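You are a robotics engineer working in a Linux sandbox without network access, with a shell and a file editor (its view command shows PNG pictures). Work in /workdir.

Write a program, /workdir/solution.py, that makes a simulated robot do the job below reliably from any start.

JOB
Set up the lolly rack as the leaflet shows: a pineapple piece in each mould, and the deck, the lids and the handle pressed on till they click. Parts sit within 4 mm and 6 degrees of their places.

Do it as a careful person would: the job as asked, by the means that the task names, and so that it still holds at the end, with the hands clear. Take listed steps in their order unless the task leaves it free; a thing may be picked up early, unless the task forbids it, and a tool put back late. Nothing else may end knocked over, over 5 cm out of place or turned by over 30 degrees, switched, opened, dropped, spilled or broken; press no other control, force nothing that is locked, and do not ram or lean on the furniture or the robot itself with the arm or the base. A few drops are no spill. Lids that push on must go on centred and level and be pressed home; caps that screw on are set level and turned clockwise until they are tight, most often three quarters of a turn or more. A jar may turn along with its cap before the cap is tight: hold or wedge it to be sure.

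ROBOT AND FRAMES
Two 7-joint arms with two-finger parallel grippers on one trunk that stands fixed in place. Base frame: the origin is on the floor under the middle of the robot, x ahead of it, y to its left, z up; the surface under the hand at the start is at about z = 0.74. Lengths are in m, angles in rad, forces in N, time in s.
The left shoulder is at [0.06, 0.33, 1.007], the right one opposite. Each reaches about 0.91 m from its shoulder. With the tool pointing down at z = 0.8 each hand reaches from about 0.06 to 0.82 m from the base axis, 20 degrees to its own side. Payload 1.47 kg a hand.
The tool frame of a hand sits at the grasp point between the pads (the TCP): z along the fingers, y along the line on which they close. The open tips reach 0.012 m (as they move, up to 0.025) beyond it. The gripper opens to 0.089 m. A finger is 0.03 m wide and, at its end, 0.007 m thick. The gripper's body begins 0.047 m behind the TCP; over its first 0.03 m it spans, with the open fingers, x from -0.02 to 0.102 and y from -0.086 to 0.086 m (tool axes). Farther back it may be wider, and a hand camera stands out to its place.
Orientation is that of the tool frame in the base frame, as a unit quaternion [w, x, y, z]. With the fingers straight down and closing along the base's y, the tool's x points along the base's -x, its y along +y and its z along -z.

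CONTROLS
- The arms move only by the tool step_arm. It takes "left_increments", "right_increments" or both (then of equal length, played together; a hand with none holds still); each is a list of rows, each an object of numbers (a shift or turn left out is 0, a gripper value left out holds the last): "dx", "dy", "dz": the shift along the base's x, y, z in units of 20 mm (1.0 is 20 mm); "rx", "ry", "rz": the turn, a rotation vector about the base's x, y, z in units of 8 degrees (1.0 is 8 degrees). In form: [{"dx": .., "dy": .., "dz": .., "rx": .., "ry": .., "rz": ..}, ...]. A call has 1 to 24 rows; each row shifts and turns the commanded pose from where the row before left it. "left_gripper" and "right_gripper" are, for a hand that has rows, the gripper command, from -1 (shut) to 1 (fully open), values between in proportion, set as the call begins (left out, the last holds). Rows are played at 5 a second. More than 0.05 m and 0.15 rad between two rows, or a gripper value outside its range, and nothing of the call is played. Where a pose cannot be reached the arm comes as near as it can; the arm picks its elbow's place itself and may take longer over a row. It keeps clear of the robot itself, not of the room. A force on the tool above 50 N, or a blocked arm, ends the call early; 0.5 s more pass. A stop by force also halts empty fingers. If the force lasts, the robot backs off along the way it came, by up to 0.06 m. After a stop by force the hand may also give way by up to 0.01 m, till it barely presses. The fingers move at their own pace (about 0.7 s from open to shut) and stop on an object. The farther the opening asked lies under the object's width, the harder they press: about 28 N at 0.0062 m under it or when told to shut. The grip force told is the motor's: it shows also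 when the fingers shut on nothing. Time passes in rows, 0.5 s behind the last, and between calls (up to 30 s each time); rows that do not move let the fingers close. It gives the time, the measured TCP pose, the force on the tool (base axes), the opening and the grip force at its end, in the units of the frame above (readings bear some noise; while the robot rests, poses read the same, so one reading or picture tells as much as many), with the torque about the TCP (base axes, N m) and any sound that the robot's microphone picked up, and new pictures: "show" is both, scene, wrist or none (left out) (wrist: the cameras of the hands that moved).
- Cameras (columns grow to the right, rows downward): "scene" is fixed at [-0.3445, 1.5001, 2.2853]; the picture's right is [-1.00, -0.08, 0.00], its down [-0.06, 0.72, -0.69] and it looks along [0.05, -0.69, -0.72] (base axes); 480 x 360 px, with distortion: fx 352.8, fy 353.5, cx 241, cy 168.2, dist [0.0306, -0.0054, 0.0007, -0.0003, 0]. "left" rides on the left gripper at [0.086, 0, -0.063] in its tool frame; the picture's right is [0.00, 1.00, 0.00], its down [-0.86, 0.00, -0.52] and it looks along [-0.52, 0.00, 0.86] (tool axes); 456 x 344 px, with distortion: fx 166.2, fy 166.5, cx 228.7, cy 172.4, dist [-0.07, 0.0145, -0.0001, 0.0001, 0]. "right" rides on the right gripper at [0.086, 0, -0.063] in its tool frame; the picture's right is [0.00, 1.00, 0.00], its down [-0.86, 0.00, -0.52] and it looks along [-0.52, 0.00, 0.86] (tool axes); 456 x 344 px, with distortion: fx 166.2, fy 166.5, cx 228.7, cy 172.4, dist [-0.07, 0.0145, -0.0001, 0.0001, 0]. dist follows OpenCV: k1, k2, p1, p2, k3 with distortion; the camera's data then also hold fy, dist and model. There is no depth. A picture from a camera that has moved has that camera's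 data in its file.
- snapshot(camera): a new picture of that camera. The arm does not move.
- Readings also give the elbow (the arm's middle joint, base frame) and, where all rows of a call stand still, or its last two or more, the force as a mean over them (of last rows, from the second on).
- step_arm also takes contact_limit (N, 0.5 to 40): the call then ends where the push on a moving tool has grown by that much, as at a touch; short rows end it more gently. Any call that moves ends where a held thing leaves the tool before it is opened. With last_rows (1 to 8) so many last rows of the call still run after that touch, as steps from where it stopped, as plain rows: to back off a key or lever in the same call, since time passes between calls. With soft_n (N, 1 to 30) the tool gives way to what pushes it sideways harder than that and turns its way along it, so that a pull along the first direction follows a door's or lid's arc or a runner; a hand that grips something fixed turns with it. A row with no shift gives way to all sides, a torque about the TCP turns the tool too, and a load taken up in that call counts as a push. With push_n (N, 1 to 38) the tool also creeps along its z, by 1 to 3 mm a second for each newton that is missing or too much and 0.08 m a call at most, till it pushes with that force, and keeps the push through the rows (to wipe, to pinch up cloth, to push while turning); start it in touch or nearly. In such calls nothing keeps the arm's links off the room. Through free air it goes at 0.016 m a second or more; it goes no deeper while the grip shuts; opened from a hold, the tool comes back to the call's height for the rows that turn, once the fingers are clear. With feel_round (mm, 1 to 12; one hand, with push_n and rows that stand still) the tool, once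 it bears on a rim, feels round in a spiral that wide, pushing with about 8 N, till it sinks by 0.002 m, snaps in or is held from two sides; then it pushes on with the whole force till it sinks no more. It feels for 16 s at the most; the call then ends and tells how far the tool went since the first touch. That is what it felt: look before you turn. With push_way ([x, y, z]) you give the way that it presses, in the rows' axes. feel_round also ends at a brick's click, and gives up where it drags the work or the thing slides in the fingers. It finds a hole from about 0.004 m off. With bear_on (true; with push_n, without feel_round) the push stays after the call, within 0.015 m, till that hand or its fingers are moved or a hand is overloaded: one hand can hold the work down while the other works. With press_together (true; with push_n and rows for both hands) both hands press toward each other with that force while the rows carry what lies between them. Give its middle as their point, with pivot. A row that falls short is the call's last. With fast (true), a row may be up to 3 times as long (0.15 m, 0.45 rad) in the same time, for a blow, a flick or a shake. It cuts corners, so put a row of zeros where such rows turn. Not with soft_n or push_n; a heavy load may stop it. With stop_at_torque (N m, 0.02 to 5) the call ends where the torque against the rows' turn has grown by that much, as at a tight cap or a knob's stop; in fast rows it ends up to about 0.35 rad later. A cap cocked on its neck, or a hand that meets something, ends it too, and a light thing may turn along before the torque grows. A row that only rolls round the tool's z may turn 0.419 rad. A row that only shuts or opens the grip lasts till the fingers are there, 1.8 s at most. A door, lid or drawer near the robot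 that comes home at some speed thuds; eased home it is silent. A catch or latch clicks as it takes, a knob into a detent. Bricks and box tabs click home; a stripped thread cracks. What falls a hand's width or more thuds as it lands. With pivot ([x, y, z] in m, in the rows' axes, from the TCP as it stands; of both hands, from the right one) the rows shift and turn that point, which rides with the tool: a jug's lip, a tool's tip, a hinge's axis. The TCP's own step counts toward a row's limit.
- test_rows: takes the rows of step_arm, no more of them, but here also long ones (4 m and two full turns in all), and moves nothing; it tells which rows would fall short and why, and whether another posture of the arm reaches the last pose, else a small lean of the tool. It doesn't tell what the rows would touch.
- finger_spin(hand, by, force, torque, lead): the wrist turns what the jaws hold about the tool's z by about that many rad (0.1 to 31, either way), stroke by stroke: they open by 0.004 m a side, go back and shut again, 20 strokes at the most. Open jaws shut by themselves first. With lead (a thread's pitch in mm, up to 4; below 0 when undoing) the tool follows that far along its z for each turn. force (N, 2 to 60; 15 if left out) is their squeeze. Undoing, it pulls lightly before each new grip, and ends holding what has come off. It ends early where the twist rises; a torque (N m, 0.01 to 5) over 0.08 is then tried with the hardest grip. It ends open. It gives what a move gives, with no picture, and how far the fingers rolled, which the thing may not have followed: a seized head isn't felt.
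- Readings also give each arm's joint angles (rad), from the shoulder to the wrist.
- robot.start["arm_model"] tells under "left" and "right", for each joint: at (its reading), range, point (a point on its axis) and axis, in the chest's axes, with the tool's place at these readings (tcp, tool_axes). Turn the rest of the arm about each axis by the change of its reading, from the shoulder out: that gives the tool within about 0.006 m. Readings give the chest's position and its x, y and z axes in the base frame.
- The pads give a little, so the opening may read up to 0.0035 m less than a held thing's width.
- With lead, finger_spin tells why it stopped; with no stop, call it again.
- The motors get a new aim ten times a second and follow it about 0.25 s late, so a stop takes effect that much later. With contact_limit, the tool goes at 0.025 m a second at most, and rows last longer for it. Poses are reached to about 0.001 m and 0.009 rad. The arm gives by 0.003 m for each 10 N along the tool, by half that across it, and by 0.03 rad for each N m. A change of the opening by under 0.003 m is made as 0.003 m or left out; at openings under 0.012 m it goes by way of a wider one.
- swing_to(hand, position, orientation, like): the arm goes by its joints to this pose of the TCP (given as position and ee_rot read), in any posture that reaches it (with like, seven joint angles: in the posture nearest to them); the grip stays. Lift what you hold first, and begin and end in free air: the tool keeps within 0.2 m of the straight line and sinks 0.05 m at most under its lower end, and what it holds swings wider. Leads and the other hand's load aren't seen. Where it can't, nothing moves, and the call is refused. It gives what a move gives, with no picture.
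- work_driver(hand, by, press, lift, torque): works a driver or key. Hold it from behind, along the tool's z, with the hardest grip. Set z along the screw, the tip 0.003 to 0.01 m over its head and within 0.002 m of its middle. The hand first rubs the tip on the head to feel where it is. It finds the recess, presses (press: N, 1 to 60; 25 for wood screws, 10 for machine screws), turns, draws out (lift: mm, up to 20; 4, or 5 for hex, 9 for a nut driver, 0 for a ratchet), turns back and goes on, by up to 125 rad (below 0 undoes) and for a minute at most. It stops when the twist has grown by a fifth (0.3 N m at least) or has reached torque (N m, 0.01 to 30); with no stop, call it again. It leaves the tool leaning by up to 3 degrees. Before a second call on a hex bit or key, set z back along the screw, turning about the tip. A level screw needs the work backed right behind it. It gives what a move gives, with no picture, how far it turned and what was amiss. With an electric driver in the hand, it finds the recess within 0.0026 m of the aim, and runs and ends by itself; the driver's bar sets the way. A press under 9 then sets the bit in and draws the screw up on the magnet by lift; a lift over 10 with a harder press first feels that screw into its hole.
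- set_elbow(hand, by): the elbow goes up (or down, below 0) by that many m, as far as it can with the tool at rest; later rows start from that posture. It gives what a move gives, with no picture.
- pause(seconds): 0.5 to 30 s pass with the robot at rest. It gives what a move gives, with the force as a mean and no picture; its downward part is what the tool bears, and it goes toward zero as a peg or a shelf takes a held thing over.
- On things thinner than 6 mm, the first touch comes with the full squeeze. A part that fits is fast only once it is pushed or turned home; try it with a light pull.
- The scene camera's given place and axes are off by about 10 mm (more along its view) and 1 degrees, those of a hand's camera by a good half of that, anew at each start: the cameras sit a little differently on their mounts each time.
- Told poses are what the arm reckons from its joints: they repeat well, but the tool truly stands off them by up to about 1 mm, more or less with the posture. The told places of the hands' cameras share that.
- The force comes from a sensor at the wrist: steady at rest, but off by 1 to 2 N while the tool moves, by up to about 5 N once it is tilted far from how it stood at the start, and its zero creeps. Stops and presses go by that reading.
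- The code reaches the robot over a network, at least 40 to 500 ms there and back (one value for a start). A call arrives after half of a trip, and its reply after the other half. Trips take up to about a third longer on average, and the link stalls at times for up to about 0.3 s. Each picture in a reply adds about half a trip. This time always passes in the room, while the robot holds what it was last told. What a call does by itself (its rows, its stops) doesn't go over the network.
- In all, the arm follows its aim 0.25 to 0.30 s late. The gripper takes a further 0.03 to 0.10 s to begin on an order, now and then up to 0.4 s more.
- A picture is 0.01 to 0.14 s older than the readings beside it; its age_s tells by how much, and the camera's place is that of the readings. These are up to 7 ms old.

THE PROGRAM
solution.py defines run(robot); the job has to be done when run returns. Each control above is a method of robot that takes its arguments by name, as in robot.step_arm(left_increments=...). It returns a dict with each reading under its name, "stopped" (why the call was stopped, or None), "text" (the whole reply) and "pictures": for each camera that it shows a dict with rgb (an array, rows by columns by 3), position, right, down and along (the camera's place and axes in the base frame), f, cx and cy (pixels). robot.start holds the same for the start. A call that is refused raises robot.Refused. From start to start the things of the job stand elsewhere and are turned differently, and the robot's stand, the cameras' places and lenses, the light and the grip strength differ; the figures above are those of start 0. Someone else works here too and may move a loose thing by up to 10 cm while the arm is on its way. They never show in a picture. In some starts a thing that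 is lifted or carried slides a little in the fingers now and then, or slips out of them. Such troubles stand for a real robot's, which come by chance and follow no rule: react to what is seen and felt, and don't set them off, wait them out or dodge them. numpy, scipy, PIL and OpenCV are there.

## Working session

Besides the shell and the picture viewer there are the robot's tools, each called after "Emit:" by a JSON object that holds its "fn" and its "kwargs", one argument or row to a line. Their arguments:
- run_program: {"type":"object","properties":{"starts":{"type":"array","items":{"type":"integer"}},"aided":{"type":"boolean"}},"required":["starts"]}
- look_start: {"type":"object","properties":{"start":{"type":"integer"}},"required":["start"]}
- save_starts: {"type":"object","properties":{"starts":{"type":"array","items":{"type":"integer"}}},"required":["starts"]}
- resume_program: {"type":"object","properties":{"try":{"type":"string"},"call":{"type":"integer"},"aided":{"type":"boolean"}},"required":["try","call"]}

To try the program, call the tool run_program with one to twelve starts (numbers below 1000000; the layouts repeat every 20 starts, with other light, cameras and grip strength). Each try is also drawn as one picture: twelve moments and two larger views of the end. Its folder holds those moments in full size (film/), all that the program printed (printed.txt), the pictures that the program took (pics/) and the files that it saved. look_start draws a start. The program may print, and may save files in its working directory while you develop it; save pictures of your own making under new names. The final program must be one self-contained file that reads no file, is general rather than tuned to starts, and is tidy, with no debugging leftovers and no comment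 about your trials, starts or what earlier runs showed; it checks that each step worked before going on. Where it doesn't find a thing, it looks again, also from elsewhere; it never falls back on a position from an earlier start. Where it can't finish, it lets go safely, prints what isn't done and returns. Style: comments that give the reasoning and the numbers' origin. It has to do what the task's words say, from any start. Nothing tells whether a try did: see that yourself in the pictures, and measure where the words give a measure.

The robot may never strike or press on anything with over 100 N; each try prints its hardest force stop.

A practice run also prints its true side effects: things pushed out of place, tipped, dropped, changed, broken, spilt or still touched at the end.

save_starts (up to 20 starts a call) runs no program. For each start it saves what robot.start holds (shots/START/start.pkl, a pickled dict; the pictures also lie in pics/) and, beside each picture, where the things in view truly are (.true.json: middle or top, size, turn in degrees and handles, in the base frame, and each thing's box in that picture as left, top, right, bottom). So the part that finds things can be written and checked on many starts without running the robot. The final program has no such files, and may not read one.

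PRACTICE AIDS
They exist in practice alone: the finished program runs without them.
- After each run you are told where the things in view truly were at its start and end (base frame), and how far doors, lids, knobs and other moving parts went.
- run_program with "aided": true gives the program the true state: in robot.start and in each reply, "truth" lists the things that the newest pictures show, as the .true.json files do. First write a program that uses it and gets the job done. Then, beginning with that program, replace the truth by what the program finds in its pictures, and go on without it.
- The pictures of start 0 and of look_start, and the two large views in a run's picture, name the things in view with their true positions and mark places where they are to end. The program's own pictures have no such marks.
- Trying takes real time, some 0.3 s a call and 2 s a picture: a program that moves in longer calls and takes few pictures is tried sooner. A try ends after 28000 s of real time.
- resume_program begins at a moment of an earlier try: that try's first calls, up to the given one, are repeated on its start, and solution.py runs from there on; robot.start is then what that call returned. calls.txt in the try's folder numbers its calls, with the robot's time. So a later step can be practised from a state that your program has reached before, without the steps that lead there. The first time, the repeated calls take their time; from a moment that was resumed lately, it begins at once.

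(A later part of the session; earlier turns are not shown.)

```bash
cd /workdir && cat src/c_vision.py
```

```text
# ------------------------------------------------------------------------------------------------
# Seeing
# ------------------------------------------------------------------------------------------------

# Mixes of red, green and blue that are about 0 on grey and high on the part, to locate edges by.
CONTRAST = {'yellow': (.5, .5, -1), 'green': (-.5, 1, -.5), 'blue': (-.5, -.5, 1), 'red': (1, -1.3, .3),
            'wood': (1, 0, -1), 'rim': (0, 0, 1)}


def sample(image, pixels, outside=0):
    """Interpolated values of an image at any array of pixel positions."""
    flat = np.ascontiguousarray(pixels.reshape(-1, 2), np.float32)
    rows = np.resize(flat, (len(flat) // 1024 + 1, 1024, 2))
    values = cv2.remap(image, rows, None, cv2.INTER_LINEAR, borderValue=outside)
    return values.ravel()[:len(flat)].reshape(pixels.shape[:-1])


def ramp(value, low, high):
    return np.clip((value - low) / (high - low), 0, 1)


class View:
    """One picture of a hand's camera, with what the robot and the known things hide in it."""
    ray_tables = {}

    def __init__(self, picture, hand, robot_boxes):
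        self.hand, self.tool, self.robot_boxes = hand, hand.pose, robot_boxes
        u, _, v = np.linalg.svd(np.c_[picture['right'], picture['down'], picture['along']])
        self.told = frame(picture['position'], u @ v)
        self.focal = np.array([picture['f'], picture.get('fy', picture['f'])])
        self.centre = np.array([picture['cx'], picture['cy']]) - 0.5      # told from the pixels' corners
        self.dist = np.array(picture.get('dist', np.zeros(5)), float)
        rgb = np.asarray(picture['rgb'], np.float32)
        self.height, self.width = rgb.shape[:2]
        # The table is grey and fills most of the view, so its pixels tell the colour cast.
        few = rgb[::4, ::4].reshape(-1, 3)
        grey = few[(np.ptp(few, axis=1) < 0.2 * few.max(1)) & (few.min(1) > 70) & (few.max(1) < 235)]
        cast = np.median(grey / grey.mean(1, keepdims=True), axis=0) if len(grey) > 200 else 1
        self.rgb = (rgb / cast).astype(np.float32)
        self.maps, self.depth = {}, None

    @property
    def pose(self):
        return self.told @ self.hand.mount_fix

    def project(self, points, pose=None):
        pose = self.pose if pose is None else pose
        q = (points - pose[:3, 3]) @ pose[:3, :3]
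        ahead = np.maximum(q[..., 2], 0.4 * np.hypot(q[..., 0], q[..., 1]) + 1e-6)
        x, y = q[..., 0] / ahead, q[..., 1] / ahead
        k1, k2, p1, p2, k3 = self.dist
        r2 = x * x + y * y
        radial = 1 + r2 * (k1 + r2 * (k2 + r2 * k3))
        return np.stack([x * radial + 2 * p1 * x * y + p2 * (r2 + 2 * x * x),
                         y * radial + 2 * p2 * x * y + p1 * (r2 + 2 * y * y)], -1) * self.focal + self.centre

    def rays(self):
        key = (self.width, *self.focal, *self.centre, *self.dist)
        if key not in self.ray_tables:
            pixels = np.dstack(np.meshgrid(np.arange(self.width), np.arange(self.height))).astype(float)
            flat = cv2.undistortPoints(((pixels - self.centre) / self.focal).reshape(-1, 1, 2), np.eye(3), self.dist)
            self.ray_tables[key] = unit(np.c_[flat[:, 0], np.ones(len(flat))]).astype(np.float32)
        return self.ray_tables[key]

    def hide(self, boxes=()):
        """Note for each pixel how far off the first box is, the robot's own included."""
        rays, depth = self.rays(), np.full(self.width * self.height, 9, np.float32)
        for pose, half in self.robot_boxes + list(boxes):
            local = inv(pose) @ self.pose
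            start, size = local[:3, 3], np.linalg.norm(half)
            if (np.abs(start) < half + 0.004).all():
                continue
            # Only rays that meet the ball around the box can meet the box.
            along = rays @ (-local[:3, :3].T @ start).astype(np.float32)
            some = np.flatnonzero(along > np.sqrt(start @ start - size ** 2) if start @ start > size ** 2 else along < 9)
            slope = 1 / (local[:3, :3] @ rays[some].T + 1e-9)
            a, b = (-half - start)[:, None] * slope, (half - start)[:, None] * slope
            enter, leave = np.minimum(a, b).max(0), np.maximum(a, b).min(0)
            depth[some] = np.minimum(depth[some], np.where((enter < leave) & (enter > 0), enter, 9))
        self.depth = cv2.erode(depth.reshape(self.height, self.width), np.ones((5, 5), np.uint8))
        self.depth[:2] = self.depth[-2:] = self.depth[:, :2] = self.depth[:, -2:] = 0
        return self

    def sees(self, points, pixels=None, slack=0.004):
        pixels = self.project(points) if pixels is None else pixels
        return np.linalg.norm(points - self.pose[:3, 3], axis=-1) < sample(self.depth, np.round(pixels)) + slack

    def colour(self, name):
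        """How surely each pixel has this colour, 0 to 1. Ratios make it independent of the light;
        the ramps lie midway between the parts' colours and those of table, trays and wood."""
        if name not in self.maps:
            r, g, b = cv2.split(cv2.GaussianBlur(self.rgb, (0, 0), 0.5))
            hue = (g - b) / np.maximum(r - b, 1)                # red 0.1, wood 0.55, yellow 0.8
            if name == 'green':
                share = ramp((g - np.maximum(r, b)) / (g + 25), 0.07, 0.19)
            elif name == 'blue':
                share = ramp((b - np.maximum(r, 0.8 * g)) / (b + 25), 0.13, 0.25)
            elif name == 'yellow':
                share = ramp((np.minimum(r, g) - b) / (r + 25), 0.2, 0.34) * ramp(hue, 0.58, 0.66) * ramp(r - 0.8 * g, 0, 10)
            elif name == 'red':
                share = ramp((r - g) / (r + 25), 0.22, 0.38) * ramp(-hue, -0.42, -0.3)
            elif name == 'wood':
                share = ramp((r - b) / (r + 25), 0.1, 0.22) * ramp(hue, 0.3, 0.4) * ramp(-hue, -0.74, -0.66)
            else:
                pale = np.minimum(np.minimum(r, g), b)
                around = cv2.morphologyEx(pale, cv2.MORPH_OPEN, cv2.getStructuringElement(cv2.MORPH_ELLIPSE, (9, 9)))
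                share = ramp((pale - around) / (pale + 25), 0.04, 0.14) * ramp(pale, 90, 130)
            self.maps[name] = share.astype(np.float32)
        return self.maps[name]

    def contrast(self, name):
        if (name, 'edge') not in self.maps:
            self.maps[name, 'edge'] = self.rgb @ np.array(CONTRAST[name], np.float32)
        return self.maps[name, 'edge']

    def silhouette(self, part, T, fine=1):
        """The part's mask, `fine` times finer than the picture, and the pixel of its corner."""
        solids = [self.project(apply(T, solid)) for solid in part.solids]
        faces = [[self.project(apply(T, ring)) for ring in face] for face in part.faces]
        every = np.vstack(solids + [face[0] for face in faces])
        size = np.array([self.width, self.height])
        corner = np.clip(np.floor(every.min(0)) - 4, 0, size - 1).astype(int)
        span = np.clip(np.ceil(every.max(0)) + 5, 1, size).astype(int) - corner
        mask = np.zeros(np.maximum(span[::-1], 1) * fine, np.uint8)

        def sixteenths(pixels):
            return np.round((pixels - corner + 0.5) * fine * 16 - 8).astype(np.int32)
        for solid in solids:
            cv2.fillConvexPoly(mask, cv2.convexHull(sixteenths(solid)), 1, shift=4)
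        for face in faces:
            cv2.fillPoly(mask, [sixteenths(ring) for ring in face], 1, shift=4)
        return mask, corner

    def outline(self, part, T):
        """Those edge points of the part that show as its outline: indices, pixels, outward normals."""
        points = apply(T, part.points)
        pixels = self.project(points)
        along = unit(self.project(points + 1e-4 * part.tangents @ T[:3, :3].T) - pixels)
        normals = along[:, ::-1] * (1, -1)
        shown = self.sees(points, pixels)
        if part.solids and shown.any():
            mask, corner = self.silhouette(part, T, 4)

            def inside(step):
                return sample(mask, np.round((pixels + step * normals - corner + 0.5) * 4 - 0.5)).astype(int)
            outward = inside(-0.4) - inside(0.4)
            normals = normals * outward[:, None]
            shown &= (outward != 0) & (inside(2) == 0) & (inside(-1.2) == 1)
        return np.flatnonzero(shown), pixels[shown], normals[shown]

    def edges(self, part, T, reach):
        """Look across the expected outline for the real one. Gives the points' indices, the
        pixels found, the normals, and how many points should have shown."""
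        index, pixels, normals = self.outline(part, T)
        # Close by, a pixel is finer than the shapes are known, so all is measured in larger steps.
        zoom = np.maximum(1, 0.19 / np.linalg.norm(apply(T, part.points[index]) - self.pose[:3, 3], axis=1))[:, None]
        normals = normals * zoom
        steps = np.arange(-reach - 3, reach + 3.01, 0.5)
        across = pixels[:, None] + steps[:, None] * normals[:, None]
        profile, share = sample(self.contrast(part.colour), across), sample(self.colour(part.colour), across)
        if part.colour == 'rim':
            strength = profile[:, 5:-5] - (profile[:, :-10] + profile[:, 10:]) / 2
            likely = (share[:, 5:-5] > 0.4) | (zoom > 1.2)
        else:
            strength = profile[:, 3:-7] - profile[:, 7:-3]
            likely = (np.maximum(share[:, 1:-9], share[:, 3:-7]) > 0.5) & (share[:, 10:] < 0.5)
        steps = steps[5:-5]
        before, peak, after = strength[:, :-2], strength[:, 1:-1], strength[:, 2:]
        score = peak * np.exp(-0.5 * (steps[1:-1] / reach) ** 2)
        score *= likely[:, 1:-1] & (peak >= before) & (peak >= after) & (peak > 6)
        rows, best = np.arange(len(index)), score.argmax(1)
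        a, b, c = before[rows, best], peak[rows, best], after[rows, best]
        offset = steps[1:-1][best] + 0.25 * (a - c) / np.minimum(a - 2 * b + c, -1e-3)
        found = score[rows, best] > 0
        return index[found], (pixels + offset[:, None] * normals)[found], (normals / zoom ** 2)[found], len(index)


def small_move(x):
    return frame(x[:3], turn(x[3:6]))


def spread(x, y, z, rx, ry, rz):
    """How far a pose may be off along (mm) and about (degrees) its own axes."""
    return np.array([x * MM, y * MM, z * MM, rx * DEG, ry * DEG, rz * DEG])


ANY = spread(20, 20, 20, 20, 20, 20)
RESTING = spread(20, 20, 1, 0.3, 0.3, 15)
MOUNT = spread(7, 7, 10, 0.7, 0.7, 0.7)       # as the robot's data sheet gives it


class Fit:
    """A part's pose, the share of its expected outline that was found there, and the count."""

    def __init__(self, pose, support, count):
        self.pose, self.support, self.count = pose, support, count

    def good(self, support=0.6, count=20):
        return self.support >= support and self.count >= count


def fit_together(views, items, reaches=(6, 4, 3, 2, 2), calibrate=None):
    """Move each (part, pose, spread) till its outline lies on the edges in the views. With
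    `calibrate`, the true mount of that hand's camera is found along with the poses."""
    sigma = np.concatenate([item[2] for item in items] + [MOUNT] * bool(calibrate))
    x = np.zeros(len(sigma))
    if calibrate:
        x[-6:] = np.r_[calibrate.mount_fix[:3, 3], turn_of(calibrate.mount_fix[:3, :3])]

    def pose(k):
        return items[k][1] @ small_move(x[6 * k:6 * k + 6])

    def misses(k, view, index, pixels, normals):
        points = apply(pose(k), items[k][0].points[index])
        return ((view.project(points) - pixels) * normals).sum(1)

    for reach in reaches:
        found = [(k, view, view.edges(items[k][0], pose(k), reach)) for k in range(len(items)) for view in views]
        tolerated = max(0.35, reach / 4)
        for _ in range(3):
            normal, pull = np.diag(1 / sigma ** 2), -x / sigma ** 2
            for k, view, (index, pixels, normals, _) in found:
                if not len(index):
                    continue
                miss, points = misses(k, view, index, pixels, normals), items[k][0].points[index]
                world = apply(pose(k), points)
                # Change of each miss with a shift of its point along the base's axes.
                slope = np.stack([((view.project(world + 1e-5 * axis) - pixels) * normals).sum(1) - miss
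                                  for axis in (X, Y, Z)], 1) / 1e-5
                jacobian = np.zeros((len(miss), len(x)))
                own = slope @ pose(k)[:3, :3]
                jacobian[:, 6 * k:6 * k + 6] = np.c_[slope @ items[k][1][:3, :3], np.cross(points, own)]
                if calibrate:
                    seen = slope @ view.pose[:3, :3]
                    jacobian[:, -6:] = -np.c_[seen, np.cross(apply(inv(view.pose), world), seen)]
                # Neighbouring edge points err alike, so each counts as if it were 1 px unsure.
                weight = 1 / (1 + (miss / tolerated) ** 2)
                normal += jacobian.T @ (jacobian * weight[:, None])
                pull -= jacobian.T @ (miss * weight)
            x += np.linalg.solve(normal, pull)
            if calibrate:
                calibrate.mount_fix = small_move(x[-6:])
    hits, expected = np.zeros((2, len(items)))
    for k, view, (index, pixels, normals, shown) in found:
        hits[k] += (np.abs(misses(k, view, index, pixels, normals)) < 1).sum()
        expected[k] += shown
    return [Fit(pose(k), hits[k] / max(expected[k], 1), int(hits[k])) for k in range(len(items))]


def fit(views, part, T, unsure=RESTING, reaches=(6, 4, 3, 2, 2)):
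    return fit_together(views, [(part, T, unsure)], reaches)[0]


WORKSPACE = ((0.15, 1.05), (-0.65, 0.9))


def search(views, part, z, area=WORKSPACE, cell=0.003, yaws=np.arange(-180, 0, 6), least=0.45, most=1, spacing=0.03):
    """Level poses of a part at height z, best first: its marks are slid over maps of the table
    that hold, for each colour and height, how well the views agree on that colour there."""
    margin = int(max(np.linalg.norm(np.vstack(m[2:]), axis=1).max() for m in part.marks) * MM / cell) + 2
    xs, ys = (np.arange(low - margin * cell, high + margin * cell, cell) for low, high in area)
    layers = []
    for colour, height, on, off in part.marks:
        points = lattice(xs, ys, [z + height * MM])
        total, count = np.zeros((2, len(points)), np.float32)
        for view in views:
            pixels = view.project(points)
            seen = view.sees(points, pixels)
            total += seen * sample(view.colour(colour), pixels)
            count += seen
        layer = (total / np.maximum(count, 1)).reshape(len(xs), len(ys))
        if colour == 'rim':
            layer = cv2.dilate(layer, np.ones((3, 3), np.uint8))
        layers.append(cv2.GaussianBlur(layer, (0, 0), 0.7))
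    shape = len(xs) - 2 * margin, len(ys) - 2 * margin
    best, best_yaw = np.full(shape, -1, np.float32), np.zeros(shape)
    counts = [sum(len(mark[k]) for mark in part.marks) for k in (2, 3)]
    for yaw in yaws * DEG:
        score = np.zeros(shape, np.float32)
        for layer, (_, _, on, off) in zip(layers, part.marks):
            for points, weight in ((on, 1 / counts[0]), (off, -1 / counts[1])):
                for i, j in np.round(points @ turn(Z * yaw)[:2, :2].T * MM / cell).astype(int) + margin:
                    score += np.float32(weight) * layer[i:i + shape[0], j:j + shape[1]]
        best_yaw[score > best] = yaw
        best = np.maximum(best, score)
    poses = []
    while len(poses) < most and best.max() > least:
        i, j = np.unravel_index(best.argmax(), shape)
        poses.append(level(xs[i + margin], ys[j + margin], z, best_yaw[i, j]))
        cv2.circle(best, (int(j), int(i)), int(spacing / cell), -1, -1)
    return poses


def around(T, radius):
    return tuple((T[k, 3] - radius, T[k, 3] + radius) for k in (0, 1))


def hull(views, colour, low, high, cell, grow=0):
    """Which cells of a block of space have the colour in every view that sees them, two at least."""
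    spans = [np.arange(a, b, cell) for a, b in zip(low, high)]
    points = lattice(*spans)
    alive, count = np.arange(len(points)), np.zeros(len(points), int)
    for view in views:
        pixels = view.project(points[alive])
        share = cv2.dilate(view.colour(colour), np.ones((2 * grow + 1,) * 2, np.uint8))
        seen = view.sees(points[alive], pixels, slack=0)
        count[alive] += seen
        alive = alive[~seen | (sample(share, pixels) > 0.3)]
    filled = np.zeros(len(points), bool)
    filled[alive] = count[alive] >= max(2, len(views) // 3)
    return filled.reshape([len(span) for span in spans])


def clumps(views, colour, area, known=(), least=12, top=0.1):
    """The middles of the lumps of a colour that the known boxes do not account for, largest first."""
    low, cell = np.array([area[0][0], area[1][0], TABLE + 0.004]), 0.005
    filled = hull(views, colour, low, (area[0][1], area[1][1], TABLE + top), cell, grow=1)
    cells = np.argwhere(filled)
    filled[tuple(cells[distance(low + cells * cell, known) < 0.012].T)] = False
    labels, count = ndimage.label(ndimage.binary_dilation(filled))
    groups = sorted((np.argwhere(filled & (labels == k + 1)) for k in range(count)), key=len, reverse=True)
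    return [low + cell * group.mean(0) for group in groups if len(group) >= least]


def locate(views, part, point, solid=(), taken=(), tries=6):
    """The pose of a part that lies anyhow near a point. Random poses are bred till the part's edges
    lie within the space that has its colour; the best few are then fitted to the pictures."""
    size = np.linalg.norm(part.points, axis=1).max()
    cell, low = size / 26, point - 1.5 * size
    filled = hull(views, part.colour, low, point + 1.5 * size, cell)
    cells = low + cell * np.argwhere(filled)
    free = (distance(cells, list(solid) + [TABLE_BOX]) > -0.001) & (distance(cells, taken) > 0.001)
    filled[filled] = free
    seeds = cells[free & (np.linalg.norm(cells - point, axis=1) < 0.6 * size)]
    if len(seeds) < 10:
        return Fit(frame(point), 0, 0)
    outside = np.minimum(ndimage.distance_transform_edt(~filled), 5)
    chance = np.random.default_rng(len(seeds))
    body = chance.permutation(part.points)
    picks = [0]
    for _ in range(47):             # 48 edge points, each as far as can be from those before
        picks.append(np.linalg.norm(body[:, None] - body[picks], axis=-1).min(1).argmax())
    middle = body.mean(0)

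    def misfit(places, turns):
        index = ((body[picks] - middle) @ turns.as_matrix().swapaxes(1, 2) + places[:, None] - low) / cell
        return ndimage.map_coordinates(outside, index.transpose(2, 0, 1), order=1, cval=5).mean(1)

    places, turns = chance.choice(seeds, 6000), Rotation.from_quat(chance.normal(size=(6000, 4)))
    cost = misfit(places, turns)
    for k in range(50):
        if k in (0, 10, 25):
            keep = np.argsort(cost)[:len(cost) // 4]
            places, turns, cost = places[keep], turns[keep], cost[keep]
        step = chance.normal(size=(len(cost), 6)) * 0.25 * 0.95 ** k
        new_places, new_turns = places + step[:, :3] * size / 4, Rotation.from_rotvec(step[:, 3:]) * turns
        new_cost = misfit(new_places, new_turns)
        better = (new_cost < cost)[:, None]
        places, cost = np.where(better, new_places, places), np.minimum(cost, new_cost)
        turns = Rotation.from_quat(np.where(better, new_turns.as_quat(), turns.as_quat()))
    poses = []
    for k in np.argsort(cost):
        T = frame(places[k], turns[k].as_matrix()) @ frame(-middle)
        gaps = np.array([apart(twin_nearest(T, other), other) for other in poses]).reshape(-1, 2)
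        if len(poses) < tries and (gaps / (0.008, 25 * DEG)).max(1).min(initial=2) > 1:
            poses.append(T)
    fits = [fit(views, part, T, ANY, (5, 3, 2)) for T in poses]
    return fit(views, part, max(fits, key=lambda f: f.support * f.count).pose, ANY, (3, 2, 2))
```

```bash
cd /workdir && cat src/d_arm.py src/e_scene.py
```

```text
# ------------------------------------------------------------------------------------------------
# Moving
# ------------------------------------------------------------------------------------------------

class Trouble(Exception):
    """A step did not go as planned; the caller looks again and starts it anew."""


class Slipped(Trouble):
    def __init__(self, hand):
        super().__init__(f'the {hand.load.name} slipped from the {hand.name} hand')
        hand.load.last_seen, hand.load = hand.load_pose[:3, 3], None


class Arm:
    """The joints of one arm, to judge which poses it reaches with ease."""

    def __init__(self, model, chest):
        self.at, self.range = np.array(model['at']), np.array(model['range'])
        self.points, self.axes = apply(chest, model['point']), unit(np.array(model['axis']) @ chest[:3, :3].T)
        self.tool = chest @ frame(model['tcp'], np.array(model['tool_axes']).T)
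        self.shoulder = self.points[1]
        # Elbow up and wrist straight: the posture that the arm keeps to when it has the choice.
        self.easy = self.at * (1, 0, 0, 1, 0, 1, 0)
        self.easy_place = self.forward(self.easy[None])[0][0, :3, 3]

    def forward(self, angles):
        """The tool's poses, and each joint's axis and a point on it."""
        T, axes, points = np.tile(np.eye(4), (len(angles), 1, 1)), [], []
        for axis, point, by in zip(self.axes, self.points, (angles - self.at).T):
            axes.append(T[:, :3, :3] @ axis)
            points.append(T[:, :3, :3] @ point + T[:, :3, 3])
            joint = np.tile(np.eye(4), (len(angles), 1, 1))
            joint[:, :3, :3] = turn(by[:, None] * axis)
            joint[:, :3, 3] = point - joint[:, :3, :3] @ point
            T = T @ joint
        return T @ self.tool, np.stack(axes, 1), np.stack(points, 1)

    def solve(self, poses):
        """Joint angles for the poses, and the strain of each: 0 is easy, 1 or more is out of reach."""
        poses = np.asarray(poses)
        out, ahead = poses[:, :3, 3] - 0.2 * poses[:, :3, 2] - self.shoulder, self.easy_place - self.shoulder
        easy = np.tile(self.easy, (len(poses), 1))
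        easy[:, 0] += self.axes[0, 2] * (np.arctan2(out[:, 1], out[:, 0]) - np.arctan2(ahead[1], ahead[0]))
        q = easy.copy()
        for k in range(16):
            # Six joints bring the tool's place and z axis there; the seventh then gives the twist.
            T, axes, points = self.forward(q)
            miss = np.c_[poses[:, :3, 3] - T[:, :3, 3], 0.3 * (poses[:, :3, 2] - T[:, :3, 2])]
            slope = np.concatenate([np.cross(axes, T[:, None, :3, 3] - points),
                                    0.3 * np.cross(axes, T[:, None, :3, 2])], -1)[:, :6]
            ease = 0.002 * (k < 10) * np.array([0, 0, 1, 0, 0.3, 0])
            pull = (slope @ miss[..., None])[..., 0] + ease * (easy - q)[:, :6]
            step = np.linalg.solve(slope @ slope.swapaxes(1, 2) + np.diag(ease + 0.0006), pull[..., None])[..., 0]
            q[:, :6] = np.clip(q[:, :6] + np.clip(step, -0.4, 0.4), *self.range[:6].T * 0.95)
        q[:, 6] = np.arctan2((np.cross(T[:, :3, 0], poses[:, :3, 0]) * axes[:, 6]).sum(1),
                             (T[:, :3, 0] * poses[:, :3, 0]).sum(1))
        stretch = np.linalg.norm(points[:, 5] - self.shoulder, axis=1)      # 0.649 with a straight arm
        strain = np.max([ramp(stretch, 0.56, 0.636), ramp(-stretch, -0.26, -0.15), ramp(np.abs(q[:, 6]), 2.2, 2.9),
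                         ramp(np.abs(q[:, 4]), 1.4, 2.4), ramp(np.linalg.norm(miss, axis=1), 0.002, 0.004)], 0)
        return q, strain


def between(A, B, step=0.035, extra_twist=0.0):
    """Poses from A to B in rows of at most `step` and 0.13 rad. The tool's z swings the short way;
    a whole extra turn about it lets the wrist go round the other way."""
    swing = unit(np.cross(A[:3, 2], B[:3, 2])) * np.arccos(np.clip(A[:3, 2] @ B[:3, 2], -1, 1))
    twist = turn_of((turn(swing) @ A[:3, :3]).T @ B[:3, :3])[2] + extra_twist
    shift = B[:3, 3] - A[:3, 3]
    n = int(max(np.linalg.norm(shift) / step, np.hypot(np.linalg.norm(swing), twist) / 0.13)) + 1
    return [frame(A[:3, 3] + s * shift, turn(s * swing) @ A[:3, :3] @ turn(s * twist * Z))
            for s in np.arange(1, n + 1) / n]


def rows_through(poses):
    """step_arm's rows, in its units of 20 mm and 8 degrees, from the first pose through the rest."""
    steps = [np.r_[(B[:3, 3] - A[:3, 3]) / 0.02, turn_of(B[:3, :3] @ A[:3, :3].T) / (8 * DEG)]
             for A, B in zip(poses, poses[1:])]
    return [dict(zip(('dx', 'dy', 'dz', 'rx', 'ry', 'rz'), map(float, step))) for step in steps]


def backed(poses, by):
    return poses @ frame(-Z * by)


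def lifted(poses, by):
    return frame(Z * by) @ poses


HOVER = 0.05        # a hand comes and goes straight along its fingers for this far
DOWN = np.diag([-1.0, 1.0, -1.0])
CAMERA = np.array([0.086, 0, -0.063])
# Stiffness of the joints in N m per rad, from how far the tool gives under a known push.
STIFFNESS = np.array([700, 700, 650, 650, 70, 70, 70])


class Hand:
    def __init__(self, robot, name):
        self.robot, self.name, self.other = robot, name, None
        start = robot.start
        self.arm = Arm(start['arm_model'][name], frame(start['chest position'], np.array(start['chest axes']).T))
        self.side = np.sign(self.arm.shoulder[1])
        self.mount_fix = np.eye(4)
        # The part held, the grips that hold it, and the tool's pose in the part's frame.
        self.load, self.grips, self.held = None, None, None
        self.sounds = ''
        self.read(start)
        self.aim = self.pose

    def read(self, reply):
        w, x, y, z = reply[self.name + '_ee_rot']
        self.pose = frame(reply[self.name + '_position'], Rotation.from_quat([x, y, z, w]).as_matrix())
        self.gap, self.squeeze = reply[self.name + '_finger_gap'], reply[self.name + '_grip_force']
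        self.wrench = np.r_[reply[self.name + '_force'], reply[self.name + '_ft_torque']]
        self.joints = np.array(reply[self.name + '_joint angles'])

    @property
    def load_pose(self):
        return self.pose @ inv(self.held)

    def boxes(self):
        return gripper_boxes(self.gap) + (placed(inv(self.held), self.load.boxes) if self.load else [])

    def send(self, poses, **options):
        """One call of step_arm through the poses; gives the reason if it stopped early."""
        rows, self.aim = rows_through([self.aim] + poses), poses[-1]
        reply = self.robot.step_arm(**{self.name + '_increments': rows}, **options)
        self.sounds += reply.get('heard') or ''
        if reply['stopped']:            # rows add to the commanded pose, which a stop puts where the tool is
            self.read(reply)
            self.aim = self.pose
        for hand in (self, self.other):
            hand.read(reply)
        for hand in (self, self.other):
            if hand.load and (hand.gap < max(hand.grips.width - 0.012, 0.001) or hand.squeeze < 0.6):
                raise Slipped(hand)
        return reply['stopped']

    def play(self, poses, **options):
        for k in range(0, len(poses), 24):
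            stopped = self.send(poses[k:k + 24], **options)
            way, angle = apart(self.aim, self.pose)
            if way > 0.0025 or angle > 1.5 * DEG:       # it fell short
                self.aim = self.pose
            if stopped:
                return stopped
        return None

    def follow(self, poses, **options):
        """Go through the poses, with two still rows to settle, and make sure of the arrival."""
        stopped = self.play(poses + poses[-1:] * 2, **options)
        for _ in range(2):
            way, angle = apart(self.pose, poses[-1])
            if stopped or way > 0.03 or way < 0.0015 and angle < 0.8 * DEG:
                break
            self.aim = self.pose
            stopped = self.play(between(self.aim, poses[-1], 0.005) + poses[-1:] * 2, **options)
        way, angle = apart(self.pose, poses[-1])
        if stopped or way > 0.004 or angle > 2.5 * DEG:
            raise Trouble(f'the {self.name} hand did not get there: {stopped or "out of reach"}')

    def straight(self, target, step=0.012, **options):
        self.follow(between(self.aim, target, step), **options)

    def open_to(self, gap):
        """The command runs in proportion from -1 (shut) to 1 (open)."""
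        self.play([self.aim], **{self.name + '_gripper': float(np.clip(2 * gap / OPEN - 1, -1, 1))})

    def pinch(self, part, grips):
        """Shut the fingers and make sure that they hold something of the right width. Fruit dents
        from about 7 N; asking for 1.7 mm less than its width gives about 4 N."""
        asked = grips.width - 0.0017 if part is PIECE else 0
        self.open_to(asked)
        while self.squeeze < 1.5 and asked > 0.011:
            asked -= 0.003
            self.open_to(asked)
        if self.squeeze < 1.5 or self.gap < 0.001 or abs(self.gap - grips.width) > 0.004 and part is not PIECE:
            raise Trouble(f'the {self.name} hand did not get hold of the {part.name}')

    def let_go(self, grips):
        """Open and draw back along the fingers."""
        self.load = None
        self.open_to(grips.opening)
        self.play(between(self.aim, backed(self.aim, HOVER), 0.01) + [backed(self.aim, HOVER)] * 2)

    def press(self, point, idle):
        """Push the held part straight down through a point, harder by steps, till it clicks. The
        joints are springs, so a command straight down would also push sideways and drag the rack:
        the command leads the tool by just as much as the springs give under the wanted force."""
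        rest, self.sounds = self.pose, ''
        for force in (12, 24, 32, 38, 43, 46):
            T, axes, points = (value[0] for value in self.arm.forward(self.joints[None]))
            jacobian = np.c_[np.cross(axes, T[:3, 3] - points), axes]
            wanted = force * np.r_[Z, np.cross(point - self.pose[:3, 3], Z)]
            lead = jacobian.T @ (jacobian @ (self.wrench - idle - wanted) / STIFFNESS)
            lead += np.r_[rest[:2, 3] - self.pose[:2, 3], 0, turn_of(rest[:3, :3] @ self.pose[:3, :3].T)]
            target = frame(self.aim[:3, 3] + lead[:3], turn(lead[3:]) @ self.aim[:3, :3])
            clicked = 'snap' in self.sounds
            if self.send(between(self.aim, target, 0.003) + [target] * 2) or clicked:
                break
        self.send(between(self.aim, self.pose, 0.005) + [self.pose] * 2)
        return 'snap' in self.sounds

    def reaches(self, poses):
        """Ask the robot whether it could go through these poses from where it is."""
        picks = np.unique(np.linspace(0, len(poses) - 1, 24).round().astype(int))
        try:
            reply = self.robot.test_rows(**{self.name + '_increments': rows_through([self.aim] + [poses[k] for k in picks])})
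        except self.robot.Refused:
            return False
        return 'short' not in reply['text']

    def routes(self, target):
        """Ways to the target, the shorter first: straight, or up and perhaps back, across and down."""
        def over(T, height, back):
            towards = unit((self.arm.shoulder - T[:3, 3]) * (1, 1, 0))
            return shifted(T, Z * max(height - T[2, 3], 0) + back * towards)
        low = min(self.aim[2, 3], target[2, 3])
        for height, back in [(0, 0), (max(low + 0.05, 0.93), 0), (0.98, 0.05), (1.04, 0.1), (1.12, 0.17)]:
            first, last = over(self.aim, height, back), over(target, height, back)
            up = between(self.aim, first) + [first] if height else []
            down = [last] + between(last, target, 0.025) if height else []
            for extra in (0, 2 * np.pi, -2 * np.pi):
                yield up + between(first, last, extra_twist=extra) + down

    def route(self, target, obstacles, then=()):
        """A way to the target that is free and in reach, also for the poses that are to follow."""
        obstacles = list(obstacles) + [TABLE_BOX] + placed(self.other.pose, self.other.boxes())
        ends = np.array([self.aim, target])
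        at_ends = clearance(ends, self.boxes(), obstacles) - 0.002
        for poses in self.routes(target):
            # 20 mm of room are kept, but for the last bit at an end that has less.
            away = np.linalg.norm(np.array(poses)[:, None, :3, 3] - ends[:, :3, 3], axis=-1)
            wanted = np.minimum((at_ends + 0.15 * away).min(1), 0.02)
            if len(poses) > 110 or (clearance(poses, self.boxes(), obstacles) < wanted).any():
                continue
            twist = np.unwrap(np.r_[self.joints[6], self.arm.solve(poses)[0][:, 6]])
            if np.abs(twist[1:]).max() < 3.3 and abs(twist[-1]) < np.pi and self.reaches(poses + list(then)):
                return poses
        return None

    def travel(self, target, obstacles, then=()):
        poses = self.route(target, obstacles, then)
        if poses is None:
            raise Trouble(f'the {self.name} hand finds no free way')
        self.follow(poses)

    def view(self):
        picture = self.robot.snapshot(camera=self.name)['pictures'][self.name]
        robot = placed(self.pose, gripper_boxes(self.gap)) + placed(self.other.pose, gripper_boxes(self.other.gap))
        return View(picture, self, robot)


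# ------------------------------------------------------------------------------------------------
# Keeping track of the things on the table
# ------------------------------------------------------------------------------------------------

class Thing:
    """A part on the table. One that belongs to the rack also has its seat in the base's frame."""

    def __init__(self, part, pose, seat=None):
        self.part, self.pose, self.seat = part, pose, seat

    @property
    def boxes(self):
        return placed(self.pose, self.part.boxes)


# Loose parts stand up to 105 mm tall, so above this slab the hand is safe before they are known.
CLUTTER = box((100, 1200), (-800, 1000), (0, 110), frame(Z * TABLE))
# The leaflet stands behind the work; till it is found, the hands keep out of all that room.
BACKDROP = box((680, 1200), (-800, 1000), (0, 290), frame(Z * TABLE))


def viewing_axes():
    leans = [np.zeros(3)] + [axis * angle * DEG for axis in (X, -X, Y, -Y) for angle in (18, 36, 54)]
    return np.array([turn(Z * yaw * DEG) @ DOWN @ turn(lean) for yaw in range(0, 360, 15) for lean in leans])


VIEWING_AXES = viewing_axes()
# Lines of sight in the tool's axes that pass clear of the fingers and of the picture's rim.
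SIGHT_LINES = unit(np.array([(-0.325, 0, 1), (0, 0, 1), (-0.1, 0.35, 1), (-0.1, -0.35, 1)]))


class Scene:
    def __init__(self, robot):
        self.things = []
        self.hands = self.left, self.right = Hand(robot, 'left'), Hand(robot, 'right')
        self.left.other, self.right.other = self.right, self.left

    def add(self, part, pose, seat=None):
        self.things.append(Thing(part, pose, seat))
        return self.things[-1]

    def all(self, part):
        return [thing for thing in self.things if thing.part is part]

    def loose(self, part):
        return [thing for thing in self.all(part) if thing.seat is None]

    def obstacles(self, *but):
        return [b for thing in self.things if thing not in but for b in thing.boxes]

    def keep_off(self):
        """Obstacles for moves that have no need to come near the table."""
        return self.obstacles() + [CLUTTER] + ([] if self.all(LEAFLET) else [BACKDROP])

    def screens(self, *but):
        """What blocks a camera's sight, but for some things or hands' loads. Moulds are clear."""
        held = [Thing(hand.load, hand.load_pose) for hand in self.hands if hand.load and hand not in but]
        return [b for thing in self.things + held if thing not in but and thing.part is not MOULD for b in thing.boxes]

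    def screened(self, views, *but):
        return [view.hide(self.screens(*but)) for view in views]

    def park(self, hand):
        rest = frame((0.33, 0.5 * hand.side, 1.08), turn(Z * hand.side * 90 * DEG) @ DOWN)
        if apart(hand.pose, rest)[0] > 0.02:
            hand.travel(rest, self.keep_off())

    def free_hand(self, point):
        """The empty hand that is nearer to a point, with the other one out of its way."""
        hand = min(self.hands, key=lambda hand: np.linalg.norm(hand.arm.shoulder - point) + bool(hand.load))
        self.park(hand.other)
        if hand.gap < OPEN - 0.005:
            hand.open_to(OPEN)
        return hand

    def look(self, hand, point, earlier=(), near=0.2, but=(), steep=62, within=25, turned=0.0):
        """A view of a point from about `near` away and `steep` degrees above, from another side than
        the earlier views. With `turned`, the hand should also be turned otherwise than it was then."""
        axes, lines, ranges = (a.ravel() for a in np.indices((len(VIEWING_AXES), len(SIGHT_LINES), 3)))
        axes, ranges = VIEWING_AXES[axes], near * np.array([1, 1.25, 1.6])[ranges]
        sight = (axes @ SIGHT_LINES[lines, :, None])[..., 0]
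        eyes = point - sight * ranges[:, None]
        poses = np.tile(np.eye(4), (len(axes), 1, 1))
        poses[:, :3, :3], poses[:, :3, 3] = axes, eyes - axes @ CAMERA

        def turned_from(T):
            return np.arccos(np.clip(((axes * T[:3, :3]).sum((1, 2)) - 1) / 2, -1, 1))
        cost = 0.35 * turned_from(hand.pose) + 2 * (ranges / near - 1) + 0.15 * (lines > 0)
        cost += ((np.arcsin(np.minimum(-sight[:, 2], 1)) / DEG - steep) / within) ** 2 + 0.4 * (1 + axes[:, 2, 2])
        for view in earlier:
            angle = np.arccos(np.clip(sight @ unit(point - view.pose[:3, 3]), -1, 1))
            cost += 2.5 * ramp(-angle, -45 * DEG, 0) + turned * ramp(-turned_from(view.tool), -90 * DEG, 0)
        cost[poses[:, 2, 3] < TABLE + 0.14] = np.inf
        order = np.argsort(cost)[:1500]
        poses, eyes, cost = poses[order], eyes[order], cost[order]
        strain, other = hand.arm.solve(poses)[1], placed(hand.other.pose, gripper_boxes(hand.other.gap))
        cost += strain + 99 * (strain > 0.9) + 99 * (clearance(poses, hand.boxes(), self.keep_off() + other) < 0.025)
        sight = point + np.linspace(0.15, 1, 18)[:, None, None] * (eyes - point)
        cost += 3 * (distance(sight, self.screens(hand, *but) + other) < 0.003).any(0)
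        for k in np.argsort(cost)[:12]:
            way = hand.route(poses[k], self.keep_off()) if cost[k] < 99 else None
            if way:
                hand.follow(way)
                return hand.view().hide(self.screens(*but))
        raise Trouble(f'the {hand.name} camera cannot be brought to look at {point.round(2)}')

    def inspect(self, hand, point, count, **options):
        views = []
        while len(views) < count:
            views.append(self.look(hand, point, views, **options))
        return views
```

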